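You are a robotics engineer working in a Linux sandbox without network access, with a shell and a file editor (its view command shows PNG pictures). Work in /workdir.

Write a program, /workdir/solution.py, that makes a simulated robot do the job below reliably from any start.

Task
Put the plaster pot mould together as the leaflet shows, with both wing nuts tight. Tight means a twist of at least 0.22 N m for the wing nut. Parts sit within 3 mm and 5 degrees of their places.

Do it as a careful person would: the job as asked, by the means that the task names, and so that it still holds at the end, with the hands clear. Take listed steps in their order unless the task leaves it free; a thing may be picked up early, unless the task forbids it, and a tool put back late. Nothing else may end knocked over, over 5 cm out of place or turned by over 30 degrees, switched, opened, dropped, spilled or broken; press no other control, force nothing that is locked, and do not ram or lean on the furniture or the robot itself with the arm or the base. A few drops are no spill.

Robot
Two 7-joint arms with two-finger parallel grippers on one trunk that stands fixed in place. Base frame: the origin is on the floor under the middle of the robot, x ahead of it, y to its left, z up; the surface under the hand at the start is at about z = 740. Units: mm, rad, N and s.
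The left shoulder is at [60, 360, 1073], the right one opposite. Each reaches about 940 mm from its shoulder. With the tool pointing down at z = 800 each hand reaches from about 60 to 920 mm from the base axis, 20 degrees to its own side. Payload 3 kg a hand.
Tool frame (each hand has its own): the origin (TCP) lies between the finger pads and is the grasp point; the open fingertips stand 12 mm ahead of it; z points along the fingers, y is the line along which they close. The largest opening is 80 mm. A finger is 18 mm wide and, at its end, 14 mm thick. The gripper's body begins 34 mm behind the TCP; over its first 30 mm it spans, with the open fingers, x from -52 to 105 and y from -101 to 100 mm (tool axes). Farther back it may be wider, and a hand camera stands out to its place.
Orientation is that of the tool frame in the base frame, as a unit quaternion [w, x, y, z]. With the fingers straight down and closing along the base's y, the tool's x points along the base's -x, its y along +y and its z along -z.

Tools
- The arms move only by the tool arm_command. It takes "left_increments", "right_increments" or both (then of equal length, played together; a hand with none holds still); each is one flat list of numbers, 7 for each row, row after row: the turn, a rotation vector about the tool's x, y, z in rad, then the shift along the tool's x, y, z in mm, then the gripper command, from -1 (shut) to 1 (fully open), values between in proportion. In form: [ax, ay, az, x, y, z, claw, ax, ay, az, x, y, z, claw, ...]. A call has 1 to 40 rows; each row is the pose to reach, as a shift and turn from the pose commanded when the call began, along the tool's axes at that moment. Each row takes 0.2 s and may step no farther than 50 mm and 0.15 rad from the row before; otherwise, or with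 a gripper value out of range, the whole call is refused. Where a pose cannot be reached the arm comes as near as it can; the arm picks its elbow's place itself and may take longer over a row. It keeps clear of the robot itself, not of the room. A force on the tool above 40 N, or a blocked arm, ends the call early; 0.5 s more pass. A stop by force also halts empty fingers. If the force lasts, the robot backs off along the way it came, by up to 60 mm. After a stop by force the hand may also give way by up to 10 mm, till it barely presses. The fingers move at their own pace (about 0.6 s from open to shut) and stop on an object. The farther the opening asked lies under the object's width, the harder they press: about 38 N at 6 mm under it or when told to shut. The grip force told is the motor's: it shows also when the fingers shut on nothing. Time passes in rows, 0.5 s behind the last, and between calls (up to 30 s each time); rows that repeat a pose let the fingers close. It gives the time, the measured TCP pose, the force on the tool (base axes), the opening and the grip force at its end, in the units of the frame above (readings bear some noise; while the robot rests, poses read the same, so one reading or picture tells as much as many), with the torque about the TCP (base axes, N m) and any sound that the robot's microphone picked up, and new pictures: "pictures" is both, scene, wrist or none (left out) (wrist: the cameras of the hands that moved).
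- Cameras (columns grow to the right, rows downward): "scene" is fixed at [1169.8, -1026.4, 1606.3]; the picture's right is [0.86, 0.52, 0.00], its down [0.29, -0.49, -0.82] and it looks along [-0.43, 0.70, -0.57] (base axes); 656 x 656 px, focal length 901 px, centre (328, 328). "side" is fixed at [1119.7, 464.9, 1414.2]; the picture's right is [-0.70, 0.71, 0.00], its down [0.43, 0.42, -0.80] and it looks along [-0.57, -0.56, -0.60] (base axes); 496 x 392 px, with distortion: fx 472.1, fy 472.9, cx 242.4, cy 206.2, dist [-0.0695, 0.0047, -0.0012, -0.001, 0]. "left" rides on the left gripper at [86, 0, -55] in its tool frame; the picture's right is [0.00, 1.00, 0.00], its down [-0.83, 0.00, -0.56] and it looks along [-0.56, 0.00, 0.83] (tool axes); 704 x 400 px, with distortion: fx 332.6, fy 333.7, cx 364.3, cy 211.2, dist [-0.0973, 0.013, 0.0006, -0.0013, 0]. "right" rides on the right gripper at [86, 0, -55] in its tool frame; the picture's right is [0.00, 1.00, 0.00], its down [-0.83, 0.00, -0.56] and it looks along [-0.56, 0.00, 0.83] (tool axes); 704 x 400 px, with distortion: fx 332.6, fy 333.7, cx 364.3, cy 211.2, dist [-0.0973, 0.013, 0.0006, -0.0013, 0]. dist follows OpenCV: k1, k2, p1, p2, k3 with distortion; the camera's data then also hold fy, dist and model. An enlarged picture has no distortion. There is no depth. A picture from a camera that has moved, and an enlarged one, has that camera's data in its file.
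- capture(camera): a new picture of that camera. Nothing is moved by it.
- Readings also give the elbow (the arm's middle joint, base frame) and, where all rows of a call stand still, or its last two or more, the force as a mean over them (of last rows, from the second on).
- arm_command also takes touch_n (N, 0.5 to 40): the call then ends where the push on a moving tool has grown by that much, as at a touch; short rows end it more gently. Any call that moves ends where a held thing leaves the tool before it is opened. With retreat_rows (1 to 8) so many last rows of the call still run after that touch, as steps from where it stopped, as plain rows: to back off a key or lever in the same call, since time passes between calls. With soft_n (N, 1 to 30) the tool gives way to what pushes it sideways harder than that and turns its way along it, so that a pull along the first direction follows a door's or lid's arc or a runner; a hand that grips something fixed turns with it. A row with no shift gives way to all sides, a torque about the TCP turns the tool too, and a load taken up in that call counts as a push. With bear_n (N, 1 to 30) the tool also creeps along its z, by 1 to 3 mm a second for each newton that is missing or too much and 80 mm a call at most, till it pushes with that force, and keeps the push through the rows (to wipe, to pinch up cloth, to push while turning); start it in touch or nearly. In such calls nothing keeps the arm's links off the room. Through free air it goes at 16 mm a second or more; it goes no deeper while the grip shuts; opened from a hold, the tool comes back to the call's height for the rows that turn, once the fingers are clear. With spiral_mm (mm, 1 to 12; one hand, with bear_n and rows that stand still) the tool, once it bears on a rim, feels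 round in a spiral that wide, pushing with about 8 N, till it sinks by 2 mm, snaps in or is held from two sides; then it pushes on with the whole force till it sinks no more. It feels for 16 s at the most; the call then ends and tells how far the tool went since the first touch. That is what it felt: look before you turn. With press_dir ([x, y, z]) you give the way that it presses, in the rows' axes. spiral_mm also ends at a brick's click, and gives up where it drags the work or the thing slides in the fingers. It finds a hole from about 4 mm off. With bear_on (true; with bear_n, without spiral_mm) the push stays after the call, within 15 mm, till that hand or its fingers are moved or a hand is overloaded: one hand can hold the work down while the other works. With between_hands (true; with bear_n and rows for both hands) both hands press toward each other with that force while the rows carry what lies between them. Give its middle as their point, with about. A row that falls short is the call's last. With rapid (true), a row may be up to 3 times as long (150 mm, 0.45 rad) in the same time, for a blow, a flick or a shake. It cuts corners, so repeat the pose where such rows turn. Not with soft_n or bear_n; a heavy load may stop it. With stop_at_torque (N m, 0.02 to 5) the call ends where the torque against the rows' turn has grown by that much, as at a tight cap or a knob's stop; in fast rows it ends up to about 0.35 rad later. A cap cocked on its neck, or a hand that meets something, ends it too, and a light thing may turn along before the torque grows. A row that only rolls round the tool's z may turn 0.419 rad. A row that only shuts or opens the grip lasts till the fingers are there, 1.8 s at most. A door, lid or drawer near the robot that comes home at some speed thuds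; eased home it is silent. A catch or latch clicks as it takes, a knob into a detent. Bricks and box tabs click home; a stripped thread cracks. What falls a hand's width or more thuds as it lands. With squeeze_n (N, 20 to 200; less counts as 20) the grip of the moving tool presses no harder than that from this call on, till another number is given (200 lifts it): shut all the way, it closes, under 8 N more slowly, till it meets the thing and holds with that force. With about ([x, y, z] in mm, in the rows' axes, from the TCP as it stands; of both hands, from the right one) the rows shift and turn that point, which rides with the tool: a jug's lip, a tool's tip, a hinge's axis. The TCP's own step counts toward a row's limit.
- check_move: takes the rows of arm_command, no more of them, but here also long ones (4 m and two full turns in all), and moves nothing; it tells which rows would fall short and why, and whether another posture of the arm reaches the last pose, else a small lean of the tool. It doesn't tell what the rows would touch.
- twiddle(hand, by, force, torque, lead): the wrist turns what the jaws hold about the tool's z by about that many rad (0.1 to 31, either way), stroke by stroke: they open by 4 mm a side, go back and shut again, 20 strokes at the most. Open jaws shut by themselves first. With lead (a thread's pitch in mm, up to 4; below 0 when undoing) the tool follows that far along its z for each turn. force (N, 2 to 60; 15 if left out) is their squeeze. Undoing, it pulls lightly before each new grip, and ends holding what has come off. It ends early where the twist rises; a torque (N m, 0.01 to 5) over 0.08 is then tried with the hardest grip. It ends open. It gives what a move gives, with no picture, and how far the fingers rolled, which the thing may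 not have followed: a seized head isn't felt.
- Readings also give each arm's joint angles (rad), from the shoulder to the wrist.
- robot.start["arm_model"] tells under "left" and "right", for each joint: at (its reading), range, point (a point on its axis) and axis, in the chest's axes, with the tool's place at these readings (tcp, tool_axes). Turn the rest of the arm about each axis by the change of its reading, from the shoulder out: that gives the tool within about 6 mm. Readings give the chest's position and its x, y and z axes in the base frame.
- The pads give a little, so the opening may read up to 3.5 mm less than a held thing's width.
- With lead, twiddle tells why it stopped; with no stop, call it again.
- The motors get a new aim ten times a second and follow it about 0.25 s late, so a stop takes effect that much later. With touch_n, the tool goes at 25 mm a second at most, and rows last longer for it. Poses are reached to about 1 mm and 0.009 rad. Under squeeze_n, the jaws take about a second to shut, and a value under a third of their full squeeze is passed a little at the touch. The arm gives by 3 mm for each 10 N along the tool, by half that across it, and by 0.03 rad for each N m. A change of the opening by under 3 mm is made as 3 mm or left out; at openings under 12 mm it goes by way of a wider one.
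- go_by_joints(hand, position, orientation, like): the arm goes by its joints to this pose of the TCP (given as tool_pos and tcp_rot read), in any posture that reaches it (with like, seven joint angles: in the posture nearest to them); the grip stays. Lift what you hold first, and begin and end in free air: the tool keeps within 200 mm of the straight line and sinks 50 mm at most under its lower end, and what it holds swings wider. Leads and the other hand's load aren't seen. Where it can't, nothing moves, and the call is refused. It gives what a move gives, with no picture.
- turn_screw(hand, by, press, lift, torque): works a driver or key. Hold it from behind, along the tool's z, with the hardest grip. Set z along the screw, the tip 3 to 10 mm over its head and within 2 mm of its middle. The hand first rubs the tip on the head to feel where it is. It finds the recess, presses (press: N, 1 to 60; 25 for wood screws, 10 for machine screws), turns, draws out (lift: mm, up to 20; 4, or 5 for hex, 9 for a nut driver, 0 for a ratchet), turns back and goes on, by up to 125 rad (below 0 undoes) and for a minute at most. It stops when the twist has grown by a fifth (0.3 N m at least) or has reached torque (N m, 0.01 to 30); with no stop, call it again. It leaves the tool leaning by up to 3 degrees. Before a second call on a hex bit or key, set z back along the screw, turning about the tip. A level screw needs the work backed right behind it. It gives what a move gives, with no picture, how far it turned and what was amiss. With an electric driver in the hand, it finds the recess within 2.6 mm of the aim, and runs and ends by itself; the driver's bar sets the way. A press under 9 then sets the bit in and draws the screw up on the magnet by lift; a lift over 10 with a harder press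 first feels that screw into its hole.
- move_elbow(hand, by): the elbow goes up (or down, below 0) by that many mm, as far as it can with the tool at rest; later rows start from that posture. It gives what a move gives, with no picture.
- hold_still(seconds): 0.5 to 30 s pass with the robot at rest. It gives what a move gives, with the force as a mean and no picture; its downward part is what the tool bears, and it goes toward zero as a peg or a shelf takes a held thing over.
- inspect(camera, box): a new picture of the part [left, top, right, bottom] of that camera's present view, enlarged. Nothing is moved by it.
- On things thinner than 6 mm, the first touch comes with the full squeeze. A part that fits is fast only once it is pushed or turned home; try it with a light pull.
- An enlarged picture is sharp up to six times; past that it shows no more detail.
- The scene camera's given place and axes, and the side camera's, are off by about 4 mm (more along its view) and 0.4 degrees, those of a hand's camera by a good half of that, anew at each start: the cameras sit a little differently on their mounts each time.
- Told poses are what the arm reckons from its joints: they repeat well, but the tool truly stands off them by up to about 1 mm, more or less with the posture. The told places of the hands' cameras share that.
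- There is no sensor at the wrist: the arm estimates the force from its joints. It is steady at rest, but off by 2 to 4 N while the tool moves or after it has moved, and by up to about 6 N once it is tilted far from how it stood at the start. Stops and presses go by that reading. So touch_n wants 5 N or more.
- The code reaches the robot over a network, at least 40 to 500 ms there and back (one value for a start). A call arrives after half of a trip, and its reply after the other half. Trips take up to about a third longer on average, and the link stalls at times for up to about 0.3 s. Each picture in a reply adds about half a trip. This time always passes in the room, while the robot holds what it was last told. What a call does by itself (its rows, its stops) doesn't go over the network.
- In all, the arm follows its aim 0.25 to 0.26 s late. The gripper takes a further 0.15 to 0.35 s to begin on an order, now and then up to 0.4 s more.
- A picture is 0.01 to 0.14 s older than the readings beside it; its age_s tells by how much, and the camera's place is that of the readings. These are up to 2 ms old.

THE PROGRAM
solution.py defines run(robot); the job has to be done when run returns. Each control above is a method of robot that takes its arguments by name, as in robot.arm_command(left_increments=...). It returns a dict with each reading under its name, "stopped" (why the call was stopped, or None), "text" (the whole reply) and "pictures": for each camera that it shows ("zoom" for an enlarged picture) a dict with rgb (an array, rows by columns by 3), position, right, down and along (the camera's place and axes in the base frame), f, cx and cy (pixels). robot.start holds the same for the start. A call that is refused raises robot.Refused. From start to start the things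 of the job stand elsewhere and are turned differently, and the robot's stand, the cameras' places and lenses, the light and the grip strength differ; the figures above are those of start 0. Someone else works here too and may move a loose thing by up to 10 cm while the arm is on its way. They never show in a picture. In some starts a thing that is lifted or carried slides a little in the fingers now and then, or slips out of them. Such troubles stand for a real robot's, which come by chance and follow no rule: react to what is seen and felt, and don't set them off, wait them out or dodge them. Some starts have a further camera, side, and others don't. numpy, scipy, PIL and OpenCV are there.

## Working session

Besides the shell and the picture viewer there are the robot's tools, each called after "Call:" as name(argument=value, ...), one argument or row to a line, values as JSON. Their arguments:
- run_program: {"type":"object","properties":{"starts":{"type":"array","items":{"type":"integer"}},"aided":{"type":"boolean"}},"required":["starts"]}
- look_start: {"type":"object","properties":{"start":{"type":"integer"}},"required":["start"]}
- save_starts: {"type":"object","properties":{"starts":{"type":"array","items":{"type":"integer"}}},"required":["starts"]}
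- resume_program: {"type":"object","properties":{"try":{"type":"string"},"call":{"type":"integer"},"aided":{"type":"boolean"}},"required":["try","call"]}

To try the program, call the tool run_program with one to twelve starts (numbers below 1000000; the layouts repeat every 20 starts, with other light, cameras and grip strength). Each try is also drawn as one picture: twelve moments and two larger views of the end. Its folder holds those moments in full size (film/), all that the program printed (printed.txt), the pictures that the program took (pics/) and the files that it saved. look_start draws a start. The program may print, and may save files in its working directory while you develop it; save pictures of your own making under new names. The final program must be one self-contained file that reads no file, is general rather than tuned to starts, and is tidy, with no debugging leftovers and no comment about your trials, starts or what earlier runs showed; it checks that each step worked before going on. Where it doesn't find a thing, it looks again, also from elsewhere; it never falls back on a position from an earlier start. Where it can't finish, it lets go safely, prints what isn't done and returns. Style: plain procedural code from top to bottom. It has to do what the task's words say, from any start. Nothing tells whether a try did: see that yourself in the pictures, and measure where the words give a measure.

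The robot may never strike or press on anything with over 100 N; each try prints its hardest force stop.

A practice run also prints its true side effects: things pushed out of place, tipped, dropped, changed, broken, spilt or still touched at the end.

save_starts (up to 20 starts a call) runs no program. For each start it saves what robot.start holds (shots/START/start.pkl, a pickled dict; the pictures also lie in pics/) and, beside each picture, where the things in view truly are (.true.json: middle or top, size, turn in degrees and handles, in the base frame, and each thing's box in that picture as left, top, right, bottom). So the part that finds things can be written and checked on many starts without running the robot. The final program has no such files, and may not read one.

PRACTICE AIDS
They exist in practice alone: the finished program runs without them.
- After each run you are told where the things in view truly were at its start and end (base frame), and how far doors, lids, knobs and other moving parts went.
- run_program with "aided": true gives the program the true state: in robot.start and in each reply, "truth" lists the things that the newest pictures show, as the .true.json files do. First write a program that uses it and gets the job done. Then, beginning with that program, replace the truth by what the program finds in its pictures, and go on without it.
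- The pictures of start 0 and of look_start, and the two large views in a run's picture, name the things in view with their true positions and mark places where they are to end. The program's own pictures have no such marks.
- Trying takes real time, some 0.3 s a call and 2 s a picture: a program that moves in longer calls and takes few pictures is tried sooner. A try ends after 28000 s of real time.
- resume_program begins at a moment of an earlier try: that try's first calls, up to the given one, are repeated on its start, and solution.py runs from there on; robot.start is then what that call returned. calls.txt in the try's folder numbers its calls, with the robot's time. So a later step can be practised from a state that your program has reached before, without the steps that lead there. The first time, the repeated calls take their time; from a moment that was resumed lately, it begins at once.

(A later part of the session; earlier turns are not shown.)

```bash
cd /workdir && cat build.sh && wc -l src/*.py && cat exp_common.py src/exp_common.py 2>/dev/null | head -80
```

```text
#!/bin/bash
# build.sh            -> full program;  build.sh exp.py -> library + experiment (later defs override)
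cd /workdir; cat src/*.py "$@" > solution.py; python3 -c "import ast;ast.parse(open('solution.py').read())"
  210 src/10_geometry.py
   82 src/15_models.py
  128 src/20_vision.py
  176 src/30_robot.py
  182 src/35_map.py
  182 src/37_search.py
  190 src/40_plan.py
  131 src/50_moves.py
  132 src/55_survey.py
  165 src/58_handling.py
  224 src/60_nuts.py
  239 src/90_main.py
 2041 total


import pickle,time
np.set_printoptions(precision=2,suppress=True,linewidth=150)
NAMES={'mould base':'base','plaster foot piece':'foot','drain pin':'pin','plaster side piece':'side','pouring plate':'plate','wing nut':'nut'}
def xinit(robot):
    cell.update(robot=robot,readings=dict(robot.start),opening={h:80 for h in HANDS})
    cell['mount']={h:told_mount(h) for h in HANDS}; cell['truth0']=robot.start.get('truth')
def xtruth(kind):
    out=[]
    for t in cell['truth0']:
        if NAMES.get(t['name'])==kind:
            out.append(shift(t['centre'])@turn(Z*np.radians(t['yaw']))@shift(-MODELS[kind]['centre']))
    return out
def lookpose(hand,p,dist,R):
    c=R@cell['mount'][hand]; return shift(np.array(p)-c[:3,3]-c[:3,2]*dist)@R
def xsave(name,view,items=()):
    im=view['rgb'].copy()
    for m,T in items:
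        for p in edges_in_view(m,T,view,[o for o in items if o[1] is not T],most=1500)[1]: cv2.circle(im,(int(round(p[0]*16)),int(round(p[1]*16))),8,(255,0,0),-1,cv2.LINE_AA,4)
    cv2.imwrite(name+'.png',im[...,::-1])
    pickle.dump({k:v for k,v in view.items() if k!='smooth'},open(name+'.pkl','wb'))
def xlook(hand,kind,T,name,reach=4,others=(),**kw):
    m=MODELS[kind]; v=take_view(hand,carry(T,m['corners']),margin=8)
    T2,q=fit(m,T,[v],reach,others,**kw); xsave(name,v,[(m,T2)]); print(name,'q %.2f'%q,T2[:3,3],'lean %.1f'%np.degrees(lean_of(T2)),'yaw %.1f'%np.degrees(np.arctan2(T2[1,0],T2[0,0]))); return T2
def st(hand,msg=''):
    r=cell['readings']; print(msg,'p',np.array(r[hand+'_tool_pos']),'F',force_on(hand),'Tz',r[hand+'_wrist_torque'][2],'gap',opening_of(hand),'gf',r[hand+'_grip_force'],r['stopped'] or '', {k:v for k,v in r.items() if 'sound' in k or 'heard' in k})
def xthings(truth):
    things=[]; cell['clutter']=np.full(MAP_SIZE,TABLE,np.float32)
    for t in truth:
        k=NAMES.get(t['name']) or {'leaflet':'leaflet'}.get(t['name'])
        if t['name']=='ware board': k='block board' if t['size'][0]<210 else 'rail board'
        if t['name']=='tea towel':
            i,j=(np.array(t['centre'][:2])-MAP_CORNER).astype(int); cell['clutter'][i-100:i+100,j-80:j+80]=798
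        if k:
            R=turn(Z*np.radians(t['yaw']))@turn(X*np.radians(t['tilt'] if t['tilt']>20 else 0))
            things.append({'kind':k,'pose':shift(t['centre'])@R@shift(-MODELS[k]['centre'])})
    cell['things']=things; cell.setdefault('grips',{})
def xdesc(m):
    a,b=m['start']@m['grip'],m['end']@m['grip']; L=lambda T:np.degrees(np.arccos(np.clip(-T[2,2],-1,1)))*np.sign(T[2,0]+1e-9)
    return '%s w%.0f g%s pitch %.0f>%.0f roll %.1f>%.1f %s %s lean %.0f'%(m['hand'][0],m['width'],m['grip'][:3,3].round(),L(a),L(b),*rolls_for(m['hand'],[a,b]),'FINAL' if m['final'] else 'stop',m['end'][:3,3].round(),np.degrees(lean_of(m['end'])))
def note(what,thing=None,views=(),**kw):
    n=cell['n']=cell.get('n',0)+1; s='%d t%.0f %s'%(n,cell['readings'].get('t',0),what)
    if thing:
        T=thing['pose']; s+=' %s %s yaw %.1f lean %.1f'%(thing['kind'],T[:3,3],np.degrees(np.arctan2(T[1,0],T[0,0])),np.degrees(lean_of(T)))
        for k,v in enumerate(views):
            if v: xsave('n%03d_%d_%s'%(n,k,thing['kind']),v,[(thing.get('model') or MODELS[thing['kind']],T)],thing['others'] if 'others' in thing else neighbours_of(thing))
    h=kw.pop('hand',None)
    if h: r=cell['readings']; s+=' p %s F %s Tz %.2f gap %.1f'%(np.array(r[h+'_tool_pos']),force_on(h),r[h+'_wrist_torque'][2],opening_of(h))
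    s=' '.join(' '.join([s,*['%s %s'%(k,np.round(v,2) if isinstance(v,(float,np.floating,np.ndarray)) else v) for k,v in kw.items()]]).split()); open('log.txt','a').write(s+'\n')
def xsave(name,view,items=(),others=()):
    im=view['rgb'].copy()
    for m,T in items:
        for p in edges_in_view(m,T,view,others,most=1500)[1]: cv2.circle(im,(int(round(p[0]*16)),int(round(p[1]*16))),8,(255,0,0),-1,cv2.LINE_AA,4)
    cv2.imwrite(name+'.jpg',im[...,::-1])
    pickle.dump({**{k:v for k,v in view.items() if k not in('smooth','blinds','tint')},'blinds':[b[1] for b in view['blinds']],'pose':items[0][1] if items else None},open(name+'.pkl','wb'))
def xresume(robot):
    pics={h:robot.capture(camera=h) for h in (*HANDS,'scene')}
    robot.start.update(robot.hold_still(seconds=0.5)); robot.start['pictures']={h:pics[h]['pictures'][h] for h in HANDS}
    xinit(robot); seen={}
    for p in pics.values():
        for t in p.get('truth',[]): seen[(t['name'],tuple(t['centre']))]=t
    xthings(list(seen.values())); cell.update(load=None,busy=None)
def xupdate(th):
    c=[t for t in call('capture',camera='scene')['truth'] if NAMES.get(t['name'])==th['kind']]
    t=min(c,key=lambda t:np.linalg.norm(t['centre']-middle_of(th)))
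    th['pose']=shift(t['centre'])@turn(Z*np.radians(t['yaw']))@shift(-MODELS[th['kind']]['centre'])

_call=call
def call(control,**a):
    cell['calls']=cell.get('calls',0)+1
    r=_call(control,**a); R=cell['readings']
    if control=='inspect' and 'base' in cell: xwatch(r.get('truth') or [])
    if control not in('inspect','capture'):
        h=a.get('hand') or ('left' if 'left_increments' in a else 'right' if 'right_increments' in a else cell['busy'] or 'left')
        open('trace.txt','a').write('%d t%.1f %s %s n%d %s p%s q%s F%s T%s gap%.1f %s %s\n'%(cell['calls'],R['t'],control,h,len(a.get(h+'_increments',()))//7,{k:v for k,v in a.items() if 'incr' not in k and k!='hand'} or '',np.array(R[h+'_tool_pos']),np.array(R[h+'_joint angles']),force_on(h),np.array(R[h+'_wrist_torque']),opening_of(h),(r['stopped'] or '')[:150],{k:v for k,v in r.items() if 'sound' in k or 'heard' in k} or ''))
    return r
_within=within_reach
def within_reach(hand,tools):
    ok=_within(hand,tools); cell['calls']+=1
```

```bash
cd /workdir && cat src/10_geometry.py src/15_models.py src/20_vision.py
```

```text
"""Puts the plaster pot mould together: foot piece, drain pins, side pieces, pouring plate, wing nuts.

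Every thing is a model made of convex solids. The hand cameras find its pose by fitting the
model's edges to the pictures; the same models serve to plan grips and paths that touch nothing.
Lengths are in mm, angles in rad, and a pose is a 4 x 4 matrix.
"""
import cv2
import numpy as np
from scipy import ndimage
from scipy.spatial import ConvexHull
from scipy.spatial.transform import Rotation

# ---------------------------------------------------------------- poses

X, Y, Z = np.eye(3)


def turn(vector):
    """The pose that turns about a rotation vector."""
    pose = np.eye(4)
    pose[:3, :3] = cv2.Rodrigues(np.asarray(vector, float))[0]
    return pose


def shift(vector):
    """The pose that shifts by a vector."""
    pose = np.eye(4)
    pose[:3, 3] = vector
    return pose


def inverse(pose):
    back = np.eye(4)
    back[:3, :3] = pose[:3, :3].T
    back[:3, 3] = -pose[:3, 3] @ pose[:3, :3]
    return back


def carry(pose, points):
    return np.asarray(points, float) @ pose[:3, :3].T + pose[:3, 3]


def rotation_of(pose):
    return Rotation.from_matrix(pose[:3, :3]).as_rotvec()


def angle_between(pose, other):
    return float(np.linalg.norm(rotation_of(inverse(pose) @ other)))


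def turn_about(point, vector):
    return shift(point) @ turn(vector) @ shift(-np.asarray(point, float))


def unit(vectors):
    vectors = np.asarray(vectors, float)
    return vectors / (np.linalg.norm(vectors, axis=-1, keepdims=True) + 1e-12)


def turn_onto(start, goal):
    """The rotation vector of the least turn that takes one direction onto another."""
    axis = np.cross(unit(start), unit(goal))
    angle = np.arctan2(np.linalg.norm(axis), unit(start) @ unit(goal))
    if np.linalg.norm(axis) < 1e-9:
        axis = np.cross(start, X if abs(unit(start)[0]) < 0.9 else Y)
    return unit(axis) * angle


def lean_of(pose):
    """The angle between a pose's z axis and the vertical."""
    return float(np.arccos(np.clip(pose[2, 2], -1, 1)))


def yaw_of(poses):
    """How far poses are turned about the vertical, apart from their lean."""
    return np.arctan2(poses[..., 1, 0] - poses[..., 0, 1], poses[..., 0, 0] + poses[..., 1, 1])


def wrapped(angle, period=2 * np.pi):
    return (angle + period / 2) % period - period / 2


def between(start, goal, share):
    step = inverse(start) @ goal
    return start @ shift(step[:3, 3] * share) @ turn(rotation_of(step) * share)


# ---------------------------------------------------------------- models


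def box(xs, ys, zs):
    return np.array([(x, y, z) for x in xs for y in ys for z in zs], float)


def lathe(profile, x=0.0, y=0.0, sides=24):
    """The corners of a round solid about a vertical axis, from (radius, height) pairs."""
    angles = np.arange(sides) * 2 * np.pi / sides
    return np.array([(x + r * np.cos(a), y + r * np.sin(a), z) for r, z in profile for a in angles])


def slab(outline, half_thickness):
    """The corners of an (x, z) outline that is thickened along y."""
    return np.array([(x, y, z) for x, z in outline for y in (-half_thickness, half_thickness)], float)


def hull_edges(corners, spacing):
    """A convex solid's planes, and points on its edges with direction, length and both face normals."""
    hull = ConvexHull(corners)
    planes = np.unique(hull.equations.round(5) + 0.0, axis=0)
    rows = []
    for face, others in enumerate(hull.neighbors):
        for other in others[others > face]:
            normals = hull.equations[[face, other], :3]
            if normals[0] @ normals[1] < 0.9999:
                a, b = corners[np.intersect1d(hull.simplices[face], hull.simplices[other])]
                length = np.linalg.norm(b - a)
                count = int(np.ceil(length / spacing))
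                rows += [[*(a + (b - a) * (i + 0.5) / count), *unit(b - a), length / count, *normals.ravel()]
                         for i in range(count)]
    return planes, np.array(rows)


def face_points(corners, spacing):
    """Points all over the faces of a convex solid."""
    points = []
    for triangle in corners[ConvexHull(corners).simplices]:
        count = int(np.ptp(triangle, axis=0).max() / spacing) + 2
        u, v = np.triu_indices(count + 1)
        points.append(np.column_stack([u, v - u, count - v]) @ triangle / count)
    return np.vstack(points)


def make_model(solids, cuts=(), spacing=3.0):
    """The union of convex solids, less convex cuts, with sample points on its edges and its faces."""
    pieces = [hull_edges(corners, spacing) for corners in [*solids, *cuts]]
    model = {"planes": np.vstack([planes for planes, _ in pieces]), "solids": len(solids),
             "first": np.cumsum([0] + [len(planes) for planes, _ in pieces[:-1]])}
    kept = []
    for index, (_, rows) in enumerate(pieces):
        crease = (rows[:, 7:10] * rows[:, 10:13]).sum(1) < 0.9
        sideways = np.cross(rows[:, 3:6], rows[:, 7:10])
        around = [distance_to(model, rows[:, :3] + 0.1 * (np.cos(a) * rows[:, 7:10] + np.sin(a) * sideways)) < 0
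                  for a in np.arange(0.2, 6.3, np.pi / 4)]
        keep = np.any(around, 0) & ~np.all(around, 0) & (crease | (index < len(solids)))
        kept.append(np.column_stack([rows, crease, np.full(len(rows), index >= len(solids))])[keep])
    rows = np.vstack(kept)
    corners = np.vstack(solids)
    centre = (corners.min(0) + corners.max(0)) / 2
    skin = np.vstack([face_points(solid, spacing) for solid in solids])
    skin = skin[np.unique(np.floor(skin / max(spacing, 2.5)), axis=0, return_index=True)[1]]
    skin = np.vstack([corners, skin[distance_to(model, skin) > -0.5]]).astype(np.float32)
    model.update(points=rows[:, :3], tangents=rows[:, 3:6], lengths=rows[:, 6],
                 normals=rows[:, 7:13].reshape(-1, 2, 3), crease=rows[:, 13] > 0, cut=rows[:, 14] > 0,
                 corners=corners[ConvexHull(corners).vertices], centre=centre, skin=skin,
                 low=corners.min(0), high=corners.max(0), pieces=solids, cuts=cuts,
                 radius=np.linalg.norm(corners - centre, axis=1).max())
    return model


def piece_distances(model, points):
    heights = points @ model["planes"][:, :3].T + model["planes"][:, 3]
    return np.maximum.reduceat(heights, model["first"], axis=1)


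def distance_to(model, points):
    """How far at least each point lies outside the model; negative inside."""
    distance = piece_distances(model, points)
    outside = distance[:, :model["solids"]].min(1)
    if distance.shape[1] > model["solids"]:
        outside = np.maximum(outside, -distance[:, model["solids"]:].min(1))
    return outside


def spans_of(model, points, rays):
    """How far from their points rays enter and leave each piece of the model; all in the model's frame."""
    planes = model["planes"].astype(np.float32)
    speed = np.atleast_2d(rays).astype(np.float32) @ planes[:, :3].T
    speed[np.abs(speed) < 1e-6] = 1e-6
    meet = -(points.astype(np.float32) @ planes[:, :3].T + planes[:, 3]) / speed
    return (np.maximum.reduceat(np.where(speed < 0, meet, 0), model["first"], axis=1).clip(0),
            np.minimum.reduceat(np.where(speed > 0, meet, 1e4), model["first"], axis=1))


def hidden_by(model, points, eye):
    """Which points the model hides from the eye; all in the model's frame."""
    enter, leave = spans_of(model, points, unit(eye - points))
    leave = np.minimum(leave, np.linalg.norm(eye - points, axis=1)[:, None])
    count = model["solids"]
    depth = (leave[:, :count] - enter[:, :count]).clip(0)
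    hollow = (np.minimum(leave[:, :count, None], leave[:, None, count:])
              - np.maximum(enter[:, :count, None], enter[:, None, count:])).clip(0).sum(2)
    return (depth - hollow).max(1) > 0.3


def joined(parts):
    """One model of several that are fixed to one another, each given with its pose."""
    return make_model(*([carry(pose, corners) for model, pose in parts for corners in model[key]] for key in ("pieces", "cuts")))


def make_wire(lines):
    """A model that consists of straight edges alone, all of them taken as visible."""
    model = make_model([box((0, 1), (0, 1), (900, 901))])
    lines = np.array(lines, float)
    spans = np.repeat(lines[:, 1] - lines[:, 0], 12, axis=0)
    shares = np.tile((np.arange(12) + 0.5) / 12, len(lines))[:, None]
    every = np.ones(len(spans), bool)
    model.update(points=np.repeat(lines[:, 0], 12, axis=0) + spans * shares, tangents=unit(spans),
                 lengths=np.linalg.norm(spans, axis=1) / 12, normals=np.zeros((len(spans), 2, 3)),
                 crease=every, cut=every, centre=np.zeros(3))
    return model


# ---------------------------------------------------------------- the things of the job

BOTH = (-1, 1)
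BASE_TOP, FOOT_HEIGHT, SIDE_HEIGHT, PLATE_HEIGHT, BOARD_TOP = 20.0, 22.0, 46.0, 12.0, 9.0
STUD_X, STUD_TOP, CAVITY_X, PIN_NECK = 80.0, 108.0, 24.0, 11.7


def natch(x, y, z):
    return lathe([(5.65, z), (3.8, z + 5.5)], x, y, 16)


def half_cone(x):
    corners = lathe([(13.5, 0), (19, SIDE_HEIGHT)], x)
    return corners[corners[:, 1] > -1e-6]


WING = [(4.3, 1), (13.1, 5.6), (21.3, 14), (21, 19.8), (18.4, 22), (12, 20.8), (7.5, 12)]

# Each model stands upright on its origin, with its length along x. A side piece has its cavities toward -y.
MODELS = {
    "base": make_model(
        [box((-109.5, 109.5), (-69.7, 69.7), (2.5, BASE_TOP - 1))]
        + [lathe(profile, k * STUD_X, 0, sides) for k in BOTH for profile, sides in (
            ([(8, 18), (8, 25)], 6), ([(3.9, 18), (3.9, STUD_TOP - 2.5)], 16), ([(2.9, 100), (2.9, STUD_TOP)], 16))]
        + [lathe([(4.1, 18), (4.1, 26), (3.4, 27)], k * 46, 0, 16) for k in BOTH]),
    "foot": make_model(
        [box((-58, 58), (-29, 29), (0, FOOT_HEIGHT))] + [natch(i * 49, k * 15.5, FOOT_HEIGHT) for i in BOTH for k in BOTH],
        [lathe(profile, k * CAVITY_X) for k in BOTH for profile in ([(4.3, 8), (4.3, 20.7)], [(4.3, 20.7), (5.5, 22)])]),
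    "pin": make_model([lathe([(3.2, 0), (4, 1), (4, PIN_NECK)]), lathe([(6, PIN_NECK), (6, 28.6), (4, 29.5), (1, 30)])],
                      spacing=1.0),
    "side": make_model([box((-58, 58), (0, 29), (0, SIDE_HEIGHT))] + [natch(k * 49, 15.5, SIDE_HEIGHT) for k in BOTH],
                       [half_cone(k * CAVITY_X) for k in BOTH]),
    "plate": make_model(
        [box((-96, 96), (-29, 29), (0, PLATE_HEIGHT))],
        [lathe([(16.5, 0), (16.5, 12)], k * CAVITY_X) for k in BOTH]
        + [lathe([(6, 0), (6, 12)], i * 49, k * 15.5, 16) for i in BOTH for k in BOTH]
        + [lathe(profile, k * STUD_X, 0, 16) for k in BOTH
           for profile in ([(4.75, 0), (4.75, 10.5)], [(4.75, 10.5), (6.25, 12)])]),
    "nut": make_model([lathe([(9.5, 0), (8, 12)])] + [slab([(k * x, z) for x, z in WING], 1.8) for k in BOTH],
                      [lathe([(4.35, 0), (4.35, 12)])], spacing=1.0),
    "block board": make_model([box((-100, 100), (-120, 120), (0, BOARD_TOP)), box((-47, 47), (-87, -65), (8, 23))],
                              spacing=5.0),
    "rail board": make_model([box((-110, 110), (-120, 120), (0, BOARD_TOP))]
                             + [box((k * 55 - 6, k * 55 + 6), (40, 110), (8, 21)) for k in BOTH], spacing=5.0),
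    "leaflet": make_model([np.array([(x, y, z) for x in (-210, 210) for y, z in ((-96.5, 0), (66, 265), (96.5, 0))])],
                          spacing=10.0),
}

# How many times in a full turn about its own z a thing looks the same.
SPINS = {"base": 2, "foot": 2, "pin": 24, "side": 1, "plate": 2, "nut": 2, "block board": 1, "rail board": 1, "leaflet": 1}

# The hand in its tool frame, and the finger on the +y side when the jaws are shut.
HAND = make_model([
    box((-20, 20), (-103, 101), (-112, -34)), box((-52, -30), (-15, 15), (-82, -46)),
    slab([(75, -65), (96, -50), (110, -72), (89, -85)], 15), slab([(28, -90), (31, -100), (84, -79), (78, -69)], 6),
    lathe([(46, -112), (46, -295)], sides=12), box((-30, 30), (-103, 90), (-153, -112))], spacing=7.0)
FINGER = make_model([
    slab([(k * x, z) for k in BOTH for x, z in ((8.8, -5), (8.8, 10), (6.8, 12.3))], 7.25) + [0, 7.25, 0],
    np.vstack([box((-9, 9), (8, 15), (-5,)), box((-10.5, 10.5), (17, 26), (-23,))]),
    box((-10.5, 10.5), (12, 26), (-34, -23))], spacing=2.5)

# The edges of that finger that show clearly in its own hand's camera.
FINGER_EDGES = [((8, 1.5, 11.15), (8, 9, 11.35)), ((8, 10, 11.3), (8, 13.5, 11.3)), ((-8.7, 1, -4.45), (-8.7, 7, -4.65)),
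                ((8.7, 9.45, -4), (8.7, 9.45, 9)), ((8.7, 14.3, -4), (8.7, 14.3, 8)), ((8, 8, -5), (-7, 8, -5)),
                ((8.7, 8.7, -4.75), (8.7, 15, -4.75))]


def fingers_at(tool, opening):
    return [(FINGER, tool @ side @ shift(Y * opening / 2)) for side in (np.eye(4), np.diag([-1.0, -1, 1, 1]))]


# The steps of the leaflet, each with its part's place on the base.
SIDE_LEVEL = BASE_TOP + FOOT_HEIGHT
PLATE_LEVEL = SIDE_LEVEL + SIDE_HEIGHT
NUT_LEVEL = PLATE_LEVEL + PLATE_HEIGHT
PLACES = {"foot": [shift(Z * BASE_TOP)],
          "pin": [shift([k * CAVITY_X, 0, SIDE_LEVEL - PIN_NECK]) for k in BOTH],
          "side": [shift(Z * SIDE_LEVEL) @ turn(Z * yaw) for yaw in (0, np.pi)],
          "plate": [shift(Z * PLATE_LEVEL)],
          "nut": [shift([k * STUD_X, 0, NUT_LEVEL]) for k in BOTH]}


# ---------------------------------------------------------------- fitting models to pictures


def make_view(picture, camera):
    """A picture without distortion, made ready for fitting; camera is its pose."""
    smooth = cv2.GaussianBlur(picture["rgb"].astype(np.float32), (0, 0), 0.9)
    red, green, blue = cv2.split(np.log(smooth + 8))
    return {"rgb": picture["rgb"], "smooth": smooth, "tint": np.dstack([red - green, blue - green, green]),
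            "camera": camera, "f": picture["f"], "middle": np.array([picture["cx"], picture["cy"]]) - 0.5,
            "size": np.array(smooth.shape[1::-1]), "blinds": []}


def pixels_of(view, points):
    local = carry(inverse(view["camera"]), points)
    return view["middle"] + view["f"] * local[..., :2] / np.maximum(local[..., 2:], 1.0)


def inside(view, pixels, margin=3):
    return ((pixels > margin) & (pixels < view["size"] - 1 - margin)).all(-1)


def point_under(view, pixels, height):
    """Where the rays through pixels meet a level plane."""
    flat = (np.asarray(pixels, float) - view["middle"]) / view["f"]
    rays = np.concatenate([flat, np.ones(flat.shape[:-1] + (1,))], -1) @ view["camera"][:3, :3].T
    eye = view["camera"][:3, 3]
    return eye + rays * (height - eye[2]) / np.minimum(rays[..., 2:], -1e-3)


def edges_in_view(model, pose, view, others=(), most=500):
    """The model's edge points that the view shows: points, pixels, normals in the picture, lengths in pixels."""
    eye = view["camera"][:3, 3]
    local_eye = carry(inverse(pose), eye)
    facing = np.einsum("nij,nj->ni", model["normals"], local_eye - model["points"]) > 0
    chosen = np.flatnonzero(np.where(model["crease"], facing.any(1) | model["cut"], facing[:, 0] != facing[:, 1]))
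    chosen = chosen[inside(view, pixels_of(view, carry(pose, model["points"][chosen])))]
    stride = max(1, len(chosen) // most)
    chosen = chosen[::stride]
    chosen = chosen[~hidden_by(model, model["points"][chosen], local_eye)]
    for other, other_pose in [*others, *view["blinds"]]:
        back = inverse(other_pose)
        chosen = chosen[~hidden_by(other, carry(back @ pose, model["points"][chosen]), carry(back, eye))]
    points = carry(pose, model["points"][chosen])
    pixels = pixels_of(view, points)
    along = (pixels_of(view, points + 0.1 * model["tangents"][chosen] @ pose[:3, :3].T) - pixels) * 10
    lengths = np.linalg.norm(along, axis=1) * model["lengths"][chosen] * stride
    return points, pixels, unit(along[:, ::-1] * [1, -1]), lengths


def edge_profiles(view, pixels, normals, reach):
    """The strength of edges that run along the model's, at whole pixels from -reach to reach across them."""
    across = np.arange(-reach - 1, reach + 2)[None, :, None] * normals[:, None]
    along = normals[:, None, ::-1] * [1, -1]
    strips = []
    for step in (-2, 0, 2):
        grid = (pixels[:, None] + across + step * along).astype(np.float32)
        strips.append(cv2.remap(view["smooth"], grid, None, cv2.INTER_LINEAR, borderMode=cv2.BORDER_REPLICATE))
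    mean = sum(strips) / 3
    rise = np.linalg.norm(mean[:, 2:] - mean[:, :-2], axis=2) / 2
    drift = np.linalg.norm(strips[2] - strips[0], axis=2)[:, 1:-1] / 4
    return rise, drift


def edge_peaks(view, pixels, normals, reach):
    """For each edge point the offsets of the picture's edges near it, and how credible each one is."""
    rise, drift = edge_profiles(view, pixels, normals, reach + 1)
    before, here, after = rise[:, :-2], rise[:, 1:-1], rise[:, 2:]
    peak = (here >= before) & (here > after)
    offsets = np.arange(-reach, reach + 1) + np.where(peak, (after - before) / (4 * here - 2 * before - 2 * after + 1e-6), 0)
    aligned = here ** 2 / (here ** 2 + 4 * drift[:, 1:-1] ** 2 + 1e-6)
    return offsets, peak * aligned * here ** 2 / (here ** 2 + 3.0 ** 2)


def fit(model, pose, views, reach, others=(), spread=(20, 20, 20, 0.5, 0.5, 0.5), prior=None):
    """Moves a model till its edges lie on those of the views.

    reach is how many mm off the pose may be. spread tells how far the result may plausibly lie from
    the prior (the given pose if none), along and about the base axes. Gives the pose and its support.
    """
    prior = pose if prior is None else prior
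    stiffness = np.diag(1 / np.square(spread))
    while True:
        centre = carry(pose, model["centre"])
        terms, widest = [], 0
        for view in views:
            points, pixels, normals, lengths = edges_in_view(model, pose, view, others)
            if len(points) < 4:
                continue
            local = carry(inverse(view["camera"]), points)
            scale = view["f"] / local[:, 2:]
            pull = np.column_stack([normals, -(normals * local[:, :2] / local[:, 2:]).sum(1)]) * scale
            pull = pull @ view["camera"][:3, :3].T
            width = float(np.clip(reach * np.median(scale), 3, 60))
            widest = max(widest, width)
            terms.append((np.hstack([pull, np.cross(points - centre, pull)]), np.minimum(lengths, 25) / 25, width,
                          *edge_peaks(view, pixels, normals, int(np.ceil(width)))))
        if not terms:
            return pose, 0.0
        off = np.concatenate([centre - carry(prior, model["centre"]), rotation_of(pose @ inverse(prior))])
        step = np.zeros(6)
        for narrowing in (0.7, 0.6, 0.5, 0.4, 0.33):
            normal_matrix, right_side = stiffness.copy(), -stiffness @ off
            for jacobian, weights, width, offsets, credit in terms:
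                sigma = width * narrowing
                likely = credit * np.exp(-0.5 * ((offsets - (jacobian @ step)[:, None]) / sigma) ** 2)
                best = np.arange(len(likely)), likely.argmax(1)
                weighted = jacobian.T * (weights * likely[best] / sigma ** 2)
                normal_matrix += weighted @ jacobian
                right_side += weighted @ offsets[best]
            step = np.linalg.solve(normal_matrix, right_side)
        pose = shift(step[:3]) @ turn_about(centre, step[3:]) @ pose
        if widest <= 3:
            return pose, support(model, pose, views, others)
        reach *= 0.55


def support(model, pose, views, others=()):
    """The share of the model's visible edges, 0 to 1, on which the views show an edge."""
    found = total = 0.0
    for view in views:
        _, pixels, normals, lengths = edges_in_view(model, pose, view, others)
        if len(pixels):
            offsets, credit = edge_peaks(view, pixels, normals, 3)
            found += lengths @ (credit * np.exp(-0.5 * (offsets / 1.3) ** 2)).max(1)
            total += lengths.sum()
    return found / (total + 20)
```

```bash
cd /workdir && cat src/30_robot.py src/35_map.py
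```

```text
# ---------------------------------------------------------------- the robot

HANDS = ("left", "right")
DOWN = np.diag([-1.0, 1, -1, 1])
cell = {}


class Setback(Exception):
    """A step didn't go as planned; it can be tried again after a fresh look."""


class Unfinished(Exception):
    """The job can't be finished."""


def call(control, **arguments):
    """Runs one of the robot's controls and keeps its readings."""
    reply = getattr(cell["robot"], control)(**arguments)
    cell["readings"].update(reply)
    return reply


def tool_pose(hand):
    w, x, y, z = cell["readings"][hand + "_tcp_rot"]
    pose = shift(cell["readings"][hand + "_tool_pos"])
    pose[:3, :3] = Rotation.from_quat([x, y, z, w]).as_matrix()
    return pose


def opening_of(hand):
    return cell["readings"][hand + "_finger_gap"]


def force_on(hand):
    return np.array(cell["readings"][hand + "_wrist_force"])


def aim_of(hand):
    """The pose that the arm is trying to hold; the tool comes to rest a few tenths of a millimetre off it."""
    return cell["aim"][hand]


def update_aim(hand, poses, stopped):
    """After a move through these poses, weighs where the tool was sent against where it is."""
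    here, goal = tool_pose(hand), poses[-1]
    far, off = (np.linalg.norm(pose[:3, 3] - goal[:3, 3]) for pose in (aim_of(hand), here))
    steady = not stopped and far < 60 and (off < 1.5 or angle_between(aim_of(hand), goal) > 0.5)
    cell["aim"][hand] = between(goal, here, 0.35) if steady else here


def rows_through(hand, poses, openings):
    """The rows that lead from where the tool is through these poses."""
    steps = [inverse(aim_of(hand)) @ pose for pose in poses]
    return [float(n) for step, opening in zip(steps, openings)
            for n in (*rotation_of(step), *step[:3, 3], np.clip(opening / 40 - 1, -1, 1))]


def follow_load(hand):
    """Lets the part that a hand holds go where the hand is, as long as the fingers still feel it."""
    load = cell["load"]
    load["pose"] = tool_pose(hand) @ cell["grasp"]
    if opening_of(hand) < cell["move"]["width"] - 6:
        cell["load"] = None
        load["pose"] = standing(load["kind"], 0 * X, [*middle_of(load)[:2], TABLE], 0)
        raise Setback(f"the {load['kind']} slipped out of the fingers")


def play(hand, poses, openings=None, **options):
    """Takes the tool through the poses, one to a row, with an opening for each or the grip left as it is.

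    Gives the reason for a stop, if there was one.
    """
    openings = [cell["opening"][hand]] * len(poses) if openings is None else openings
    cell["opening"][hand] = openings[-1]
    for first in range(0, len(poses), 40):
        rows = rows_through(hand, poses[first:first + 40], openings[first:first + 40])
        stopped = call("arm_command", **{hand + "_increments": rows}, **options)["stopped"]
        update_aim(hand, poses[first:first + 40], stopped)
        if cell["load"]:
            follow_load(hand)
        if stopped:
            return stopped
    return None


def straight(start, goal, step=30.0, turn_step=0.12):
    """Poses on the straight way from start to goal, no farther apart than the steps."""
    change = inverse(start) @ goal
    count = int(np.ceil(max(np.linalg.norm(change[:3, 3]) / step, np.linalg.norm(rotation_of(change)) / turn_step, 1e-3)))
    return [between(start, goal, (i + 1) / count) for i in range(count)]


def glide(hand, goal, step=30.0, rest=1, **options):
    return play(hand, straight(aim_of(hand), goal, step) + [goal] * rest, **options)


def rolled(start, angle, step=0.4):
    """Poses that turn the tool about its own z."""
    count = int(np.ceil(abs(angle) / step + 1e-6))
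    return [start @ turn(Z * angle * (i + 1) / count) for i in range(count)]


def settle_at(hand, goal):
    """Goes to a pose close by and takes out what the arm is left off it."""
    for _ in range(3):
        if glide(hand, goal, step=12):
            raise Setback("the hand met something on its way")
        off = goal[:3, 3] - tool_pose(hand)[:3, 3]
        if np.linalg.norm(off * [1, 1, 0.3]) < 0.55 and angle_between(tool_pose(hand), goal) < 0.008:
            break


def press_to(hand, goal, force=7.0, step=3.0):
    """Moves gently till the goal or a touch. Gives how far short of the goal the tool is."""
    for _ in range(5):
        before = tool_pose(hand)
        stopped = glide(hand, goal, step, touch_n=force)
        if not stopped or np.linalg.norm(tool_pose(hand)[:3, 3] - before[:3, 3]) < 1.0:
            break
    return np.linalg.norm(tool_pose(hand)[:3, 3] - goal[:3, 3])


def set_opening(hand, opening):
    play(hand, [aim_of(hand)] * 2, [opening] * 2)


def take_view(hand, points, margin=4.0):
    """An enlarged picture from the hand's camera that shows these points; None if they are out of its sight."""
    lens = cell["robot"].start["pictures"][hand]
    height, width = lens["rgb"].shape[:2]
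    tool = tool_pose(hand)
    camera = tool @ cell["mount"][hand]
    local = carry(inverse(camera), points)
    local = local[local[:, 2] > 15]
    if not len(local):
        return None
    flat = np.clip(local[:, :2] / local[:, 2:], -1.3, 1.3)
    k1, k2 = lens.get("dist", (0, 0))[:2]
    square = (flat ** 2).sum(1, keepdims=True)
    pixels = [lens["cx"], lens["cy"]] + lens["f"] * flat * (1 + k1 * square + k2 * square ** 2)
    border = margin * lens["f"] / np.median(local[:, 2])
    low, high = np.maximum(pixels.min(0) - border, 0), np.minimum(pixels.max(0) + border, [width, height])
    if (high - low < 8).any():
        return None
    half = np.array([width, height]) / 2 * max(1 / 6, *((high - low) / [width, height]))
    middle = np.clip((low + high) / 2, half, [width, height] - half)
    reply = call("inspect", camera=hand, box=[float(n) for n in (*(middle - half), *(middle + half))])
    view = make_view(reply["pictures"]["zoom"], camera)
    view.update(hand=hand, blinds=fingers_at(tool, opening_of(hand)))
    return view


def told_mount(hand):
    """The camera's pose in the tool frame as the robot tells it at the start."""
    lens = cell["robot"].start["pictures"][hand]
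    camera = shift(lens["position"])
    camera[:3, :3] = Rotation.from_matrix(np.column_stack([lens["right"], lens["down"], lens["along"]])).as_matrix()
    return inverse(tool_pose(hand)) @ camera


def calibrate_camera(hand):
    """Finds how the camera really sits on the hand from where it sees the open fingers. Tells whether it could."""
    tool = tool_pose(hand)
    views = [take_view(hand, carry(tool, box((-9, 9), (k * 40, k * 55), (-5, 12))), margin=6) for k in BOTH]
    for view in views:
        view["camera"], view["blinds"] = cell["mount"][hand], []
    edges = make_wire([[(x, k * (opening_of(hand) / 2 + y), z) for x, y, z in line] for k in BOTH for line in FINGER_EDGES])
    fits = [fit(edges, shift(offset), views, 2.0, spread=(3, 3, 3, 0.003, 0.003, 0.003), prior=np.eye(4))
            for offset in box(*[range(-6, 7, 2)] * 3)]
    seen, quality = max(fits, key=lambda result: result[1])
    if quality > 0.65:
        cell["mount"][hand] = inverse(seen) @ cell["mount"][hand]
    note("calibrate", q=quality, off=seen[:3, 3])
    return quality > 0.65


# ---------------------------------------------------------------- the map of heights

TABLE = 740.0
MAP_CORNER, MAP_SIZE = np.array([150, -900]), np.array([1000, 1800])
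MARGINS = (1, 2, 4, 7, 12)


def tops_of(thing):
    """The map's cells, a millimetre each, that a thing covers, and the height of its top in each."""
    if thing.get("mapped") is not thing["pose"]:
        model, back = MODELS[thing["kind"]], inverse(thing["pose"])
        corners = carry(thing["pose"], model["corners"])[:, :2] - MAP_CORNER
        low, high = (np.clip(ends, 0, MAP_SIZE).astype(int) for ends in (corners.min(0), corners.max(0) + 2))
        cells = np.mgrid[low[0]:high[0], low[1]:high[1]].reshape(2, -1).T
        above = carry(back, np.column_stack([cells + MAP_CORNER, np.full(len(cells), 1100.0)]))
        enter, leave = spans_of(model, above, -back[:3, 2])
        depth = np.where(leave > enter, enter, 1e3)[:, :model["solids"]].min(1)
        for cut in range(enter.shape[1] - 1, model["solids"] - 1, -1):
            depth = np.where((enter[:, cut] < depth + 0.1) & (leave[:, cut] > depth), leave[:, cut], depth)
        depth[depth > np.where(leave > enter, leave, 0)[:, :model["solids"]].max(1) - 0.1] = 1e3
        thing.update(mapped=thing["pose"], cells=tuple(cells.T), tops=1100.0 - depth)
    return thing["cells"], thing["tops"]


def heights_of(things):
    """The height in each cell of the table with these things and the clutter on it."""
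    heights = cell["clutter"].copy()
    for thing in things:
        cells, tops = tops_of(thing)
        heights[cells] = np.maximum(heights[cells], tops)
    return heights


def height_maps(without=None):
    """For each margin the height of the highest thing within that margin of each cell."""
    heights = heights_of([thing for thing in cell["things"] if thing is not without])
    maps = {0: heights}
    for margin in range(1, MARGINS[-1] + 1):
        heights = cv2.dilate(heights, cv2.getStructuringElement((cv2.MORPH_RECT, cv2.MORPH_CROSS)[margin % 2], (3, 3)))
        if margin in MARGINS:
            maps[margin] = heights
    return maps


def cells_under(points):
    return tuple((points[..., k] - np.float32(MAP_CORNER[k] - 0.5)).astype(np.int32).clip(0, MAP_SIZE[k] - 1) for k in range(2))


def gaps_under(points, maps, margins):
    """For each margin and each set of points: how high the set is above the map at the least."""
    rows, columns = cells_under(points)
    index = rows * int(MAP_SIZE[1]) + columns
    return np.array([(points[..., 2] - maps[margin].ravel()[index]).min(-1) for margin in margins])


def spread_over(poses, points):
    """The points as each of many poses carries them."""
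    poses = poses.astype(np.float32)
    return points.astype(np.float32) @ poses[:, :3, :3].transpose(0, 2, 1) + poses[:, None, :3, 3]


def finger_points(tools, openings):
    one = FINGER["skin"]
    apart = (tools[:, :3, 1] * np.reshape(openings, (-1, 1)) / 2).astype(np.float32)[:, None]
    return np.hstack([spread_over(tools, one) + apart, spread_over(tools, one * [-1, -1, 1]) - apart])


# ---------------------------------------------------------------- what the arms can do

SHOULDERS = {"left": np.array([60.0, 360, 1073]), "right": np.array([60.0, -360, 1073])}
HANDED = {"left": 1, "right": -1}
UPPER_ARM, FOREARM, CRANK, ROLL_MIDDLE = 327.0, 393.0, 0.21, -0.785
ARM_RING = lathe([(62, 0), (44, -44), (1, -62)], sides=8)


def across(vectors, axes):
    """The directions of vectors once their share along the axes is taken out."""
    return unit(vectors - axes * (vectors * axes).sum(-1, keepdims=True))


def postures_for(hand, tools):
    """About how the arm stands at each tool pose with its elbow up.

    Gives where the wrist and the elbow are, how far the arm is stretched, how far the tool is bent in from the forearm,
    how far the last joint is from the middle of its range, and how much a sideways lean of the tool adds to that.
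    """
    along = tools[:, :3, 2]
    behind = tools[:, :3, 3] - 207 * along
    outward = unit((behind - SHOULDERS[hand]) * [1, 1, 0])
    wrists = behind - 88 * across(outward, along)
    stretch = np.linalg.norm(SHOULDERS[hand] - wrists, axis=1)
    toward = unit(SHOULDERS[hand] - wrists)
    rise = np.arccos(np.clip((stretch ** 2 + FOREARM ** 2 - UPPER_ARM ** 2) / (2 * stretch * FOREARM), -1, 1))
    elbows = wrists + FOREARM * (toward * np.cos(rise)[:, None] + across(Z, toward) * np.sin(rise)[:, None])
    bend = np.arccos(toward[:, 2]) - rise - CRANK - np.arctan2((along * outward).sum(1), -along[:, 2])
    yaws = yaw_of(tools @ DOWN) - np.arctan2(outward[:, 1], outward[:, 0])
    return {"wrist": wrists, "elbow": elbows, "stretch": stretch, "bend": bend,
            "roll": wrapped(HANDED[hand] * yaws - ROLL_MIDDLE),
            "twist": 0.8 * HANDED[hand] * np.arctan2(np.cross(outward, along)[:, 2], bend.clip(0) + 0.1)}


def arm_points(hand, tools):
    """Points on the underside of the wrist and the forearm."""
    arm = postures_for(hand, tools)
    middles = np.linspace(arm["wrist"], arm["elbow"], 12, axis=1)
    return (middles[:, :, None] + ARM_RING).reshape(len(tools), -1, 3).astype(np.float32)


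def rolls_for(hand, tools):
    return postures_for(hand, np.array(tools))["roll"]


def effort_of(hand, tools):
    """How awkward each tool pose is for the arm; infinite where it is out of reach."""
    effort, steep = np.full(len(tools), np.inf), tools[:, 2, 2] < -np.cos(1.2)
    arm, lean = postures_for(hand, tools[steep]), np.arccos(np.minimum(-tools[steep, 2, 2], 1))
    stretch, bend, roll = arm["stretch"], arm["bend"], np.abs(arm["roll"] + arm["twist"])
    strains = [lean / 0.6, (lean - 0.85) / 0.15, (stretch - 640) / 40, (roll - 1.5) / 0.7, -bend / 0.15, arm["twist"] ** 2]
    possible = (stretch < 708) & (stretch > 280) & (roll < 2.6) & (np.abs(arm["roll"]) < 2.6) & (bend > -0.35)
    effort[steep] = np.where(possible, stretch / 700 + np.square(np.clip(strains, 0, None)).sum(0), np.inf)
    return effort


def crowding_of(hand, tools, widths, maps, slack=4.5):
    """How near the hand comes to other things at each tool pose and above it; infinite where it would touch."""
    crowding = np.zeros(len(tools))
    for first in range(0, len(tools), 200):
        some = slice(first, first + 200)
        fingers = np.hstack([finger_points(tools[some], widths[some] + 2 * gap) for gap in (0.5, slack)])
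        body = np.hstack([spread_over(tools[some], HAND["skin"]), arm_points(hand, tools[some])])
        tight = np.vstack([gaps_under(fingers, maps, (1, 2, 4)) < np.array([[0.8], [1.2], [1.6]]),
                           gaps_under(body, maps, (4, 7, 12)) < np.array([[4], [7], [12]])])
        crowding[some] = np.where(tight[0] | tight[3], np.inf, np.array([0, 2.0, 1.0, 0, 2.0, 1.0]) @ tight)
    return crowding


def sweep(hand, start, goal, step=35.0, turn_step=0.13):
    """Poses from start to goal in a straight line, turning the way round that the wrist allows."""
    ends = np.array([start, goal])
    reach = ends[:, :2, 3] - SHOULDERS[hand][:2]
    roughly = np.arctan2(reach[:, 1], reach[:, 0]) + HANDED[hand] * (rolls_for(hand, ends) + ROLL_MIDDLE)
    yaws = roughly + wrapped(yaw_of(ends @ DOWN) - roughly)
    tilts = np.array([turn_onto(-Z, end[:3, 2]) for end in ends])
    turning = abs(yaws[1] - yaws[0]) + np.linalg.norm(tilts[1] - tilts[0])
    count = int(np.ceil(max(np.linalg.norm(goal[:3, 3] - start[:3, 3]) / step, turning / turn_step, 1)))
    shares = [np.array([1 - share, share]) for share in np.linspace(0, 1, count + 1)]
    return np.array([shift(both @ ends[:, :3, 3]) @ turn(both @ tilts) @ turn(Z * (both @ yaws)) @ DOWN for both in shares])


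def lifts_for(hand, tools, opening, load, maps):
    """How far each tool pose must be raised for the hand and its load to pass well over everything."""
    points = [spread_over(tools, HAND["skin"]), arm_points(hand, tools), finger_points(tools, opening)]
    if load is not None:
        points.append(spread_over(tools, load))
    return (cell["headroom"] - gaps_under(np.hstack(points), maps, (12,))[0]).clip(0)


def route(hand, start, goal, opening, load, maps):
    """Poses that go straight up from start, and poses that go on over everything and straight down to goal."""
    ends = np.array([start, goal])
    ends[:, 2, 3] += lifts_for(hand, ends, opening, load, maps)
    way = sweep(hand, *ends)
    fine = np.array([between(a, b, share) for a, b in zip(way, way[1:]) for share in (0, 0.33, 0.67)])
    lifts = lifts_for(hand, fine, opening, load, maps)
    way[:, 2, 3] = np.maximum(way[:, 2, 3], (fine[:, 2, 3] + lifts)[lifts > 0].max(initial=0))
    return straight(start, way[0]), [*way[1:], *straight(way[-1], goal), goal]


def within_reach(hand, tools):
    """Asks the robot whether the hand can come down to each of these poses in turn."""
    make_way(hand)
    way = [aim_of(hand)]
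    for tool in tools:
        over = shift(Z * 100) @ tool
        way += [*sweep(hand, way[-1], over, 200, 0.7)[1:], tool, over]
    try:
        reply = cell["robot"].check_move(**{hand + "_increments": rows_through(hand, way[1:-1], [80] * len(way))})
    except cell["robot"].Refused:
        return False
    return hand + " hand would fall short" not in reply
```

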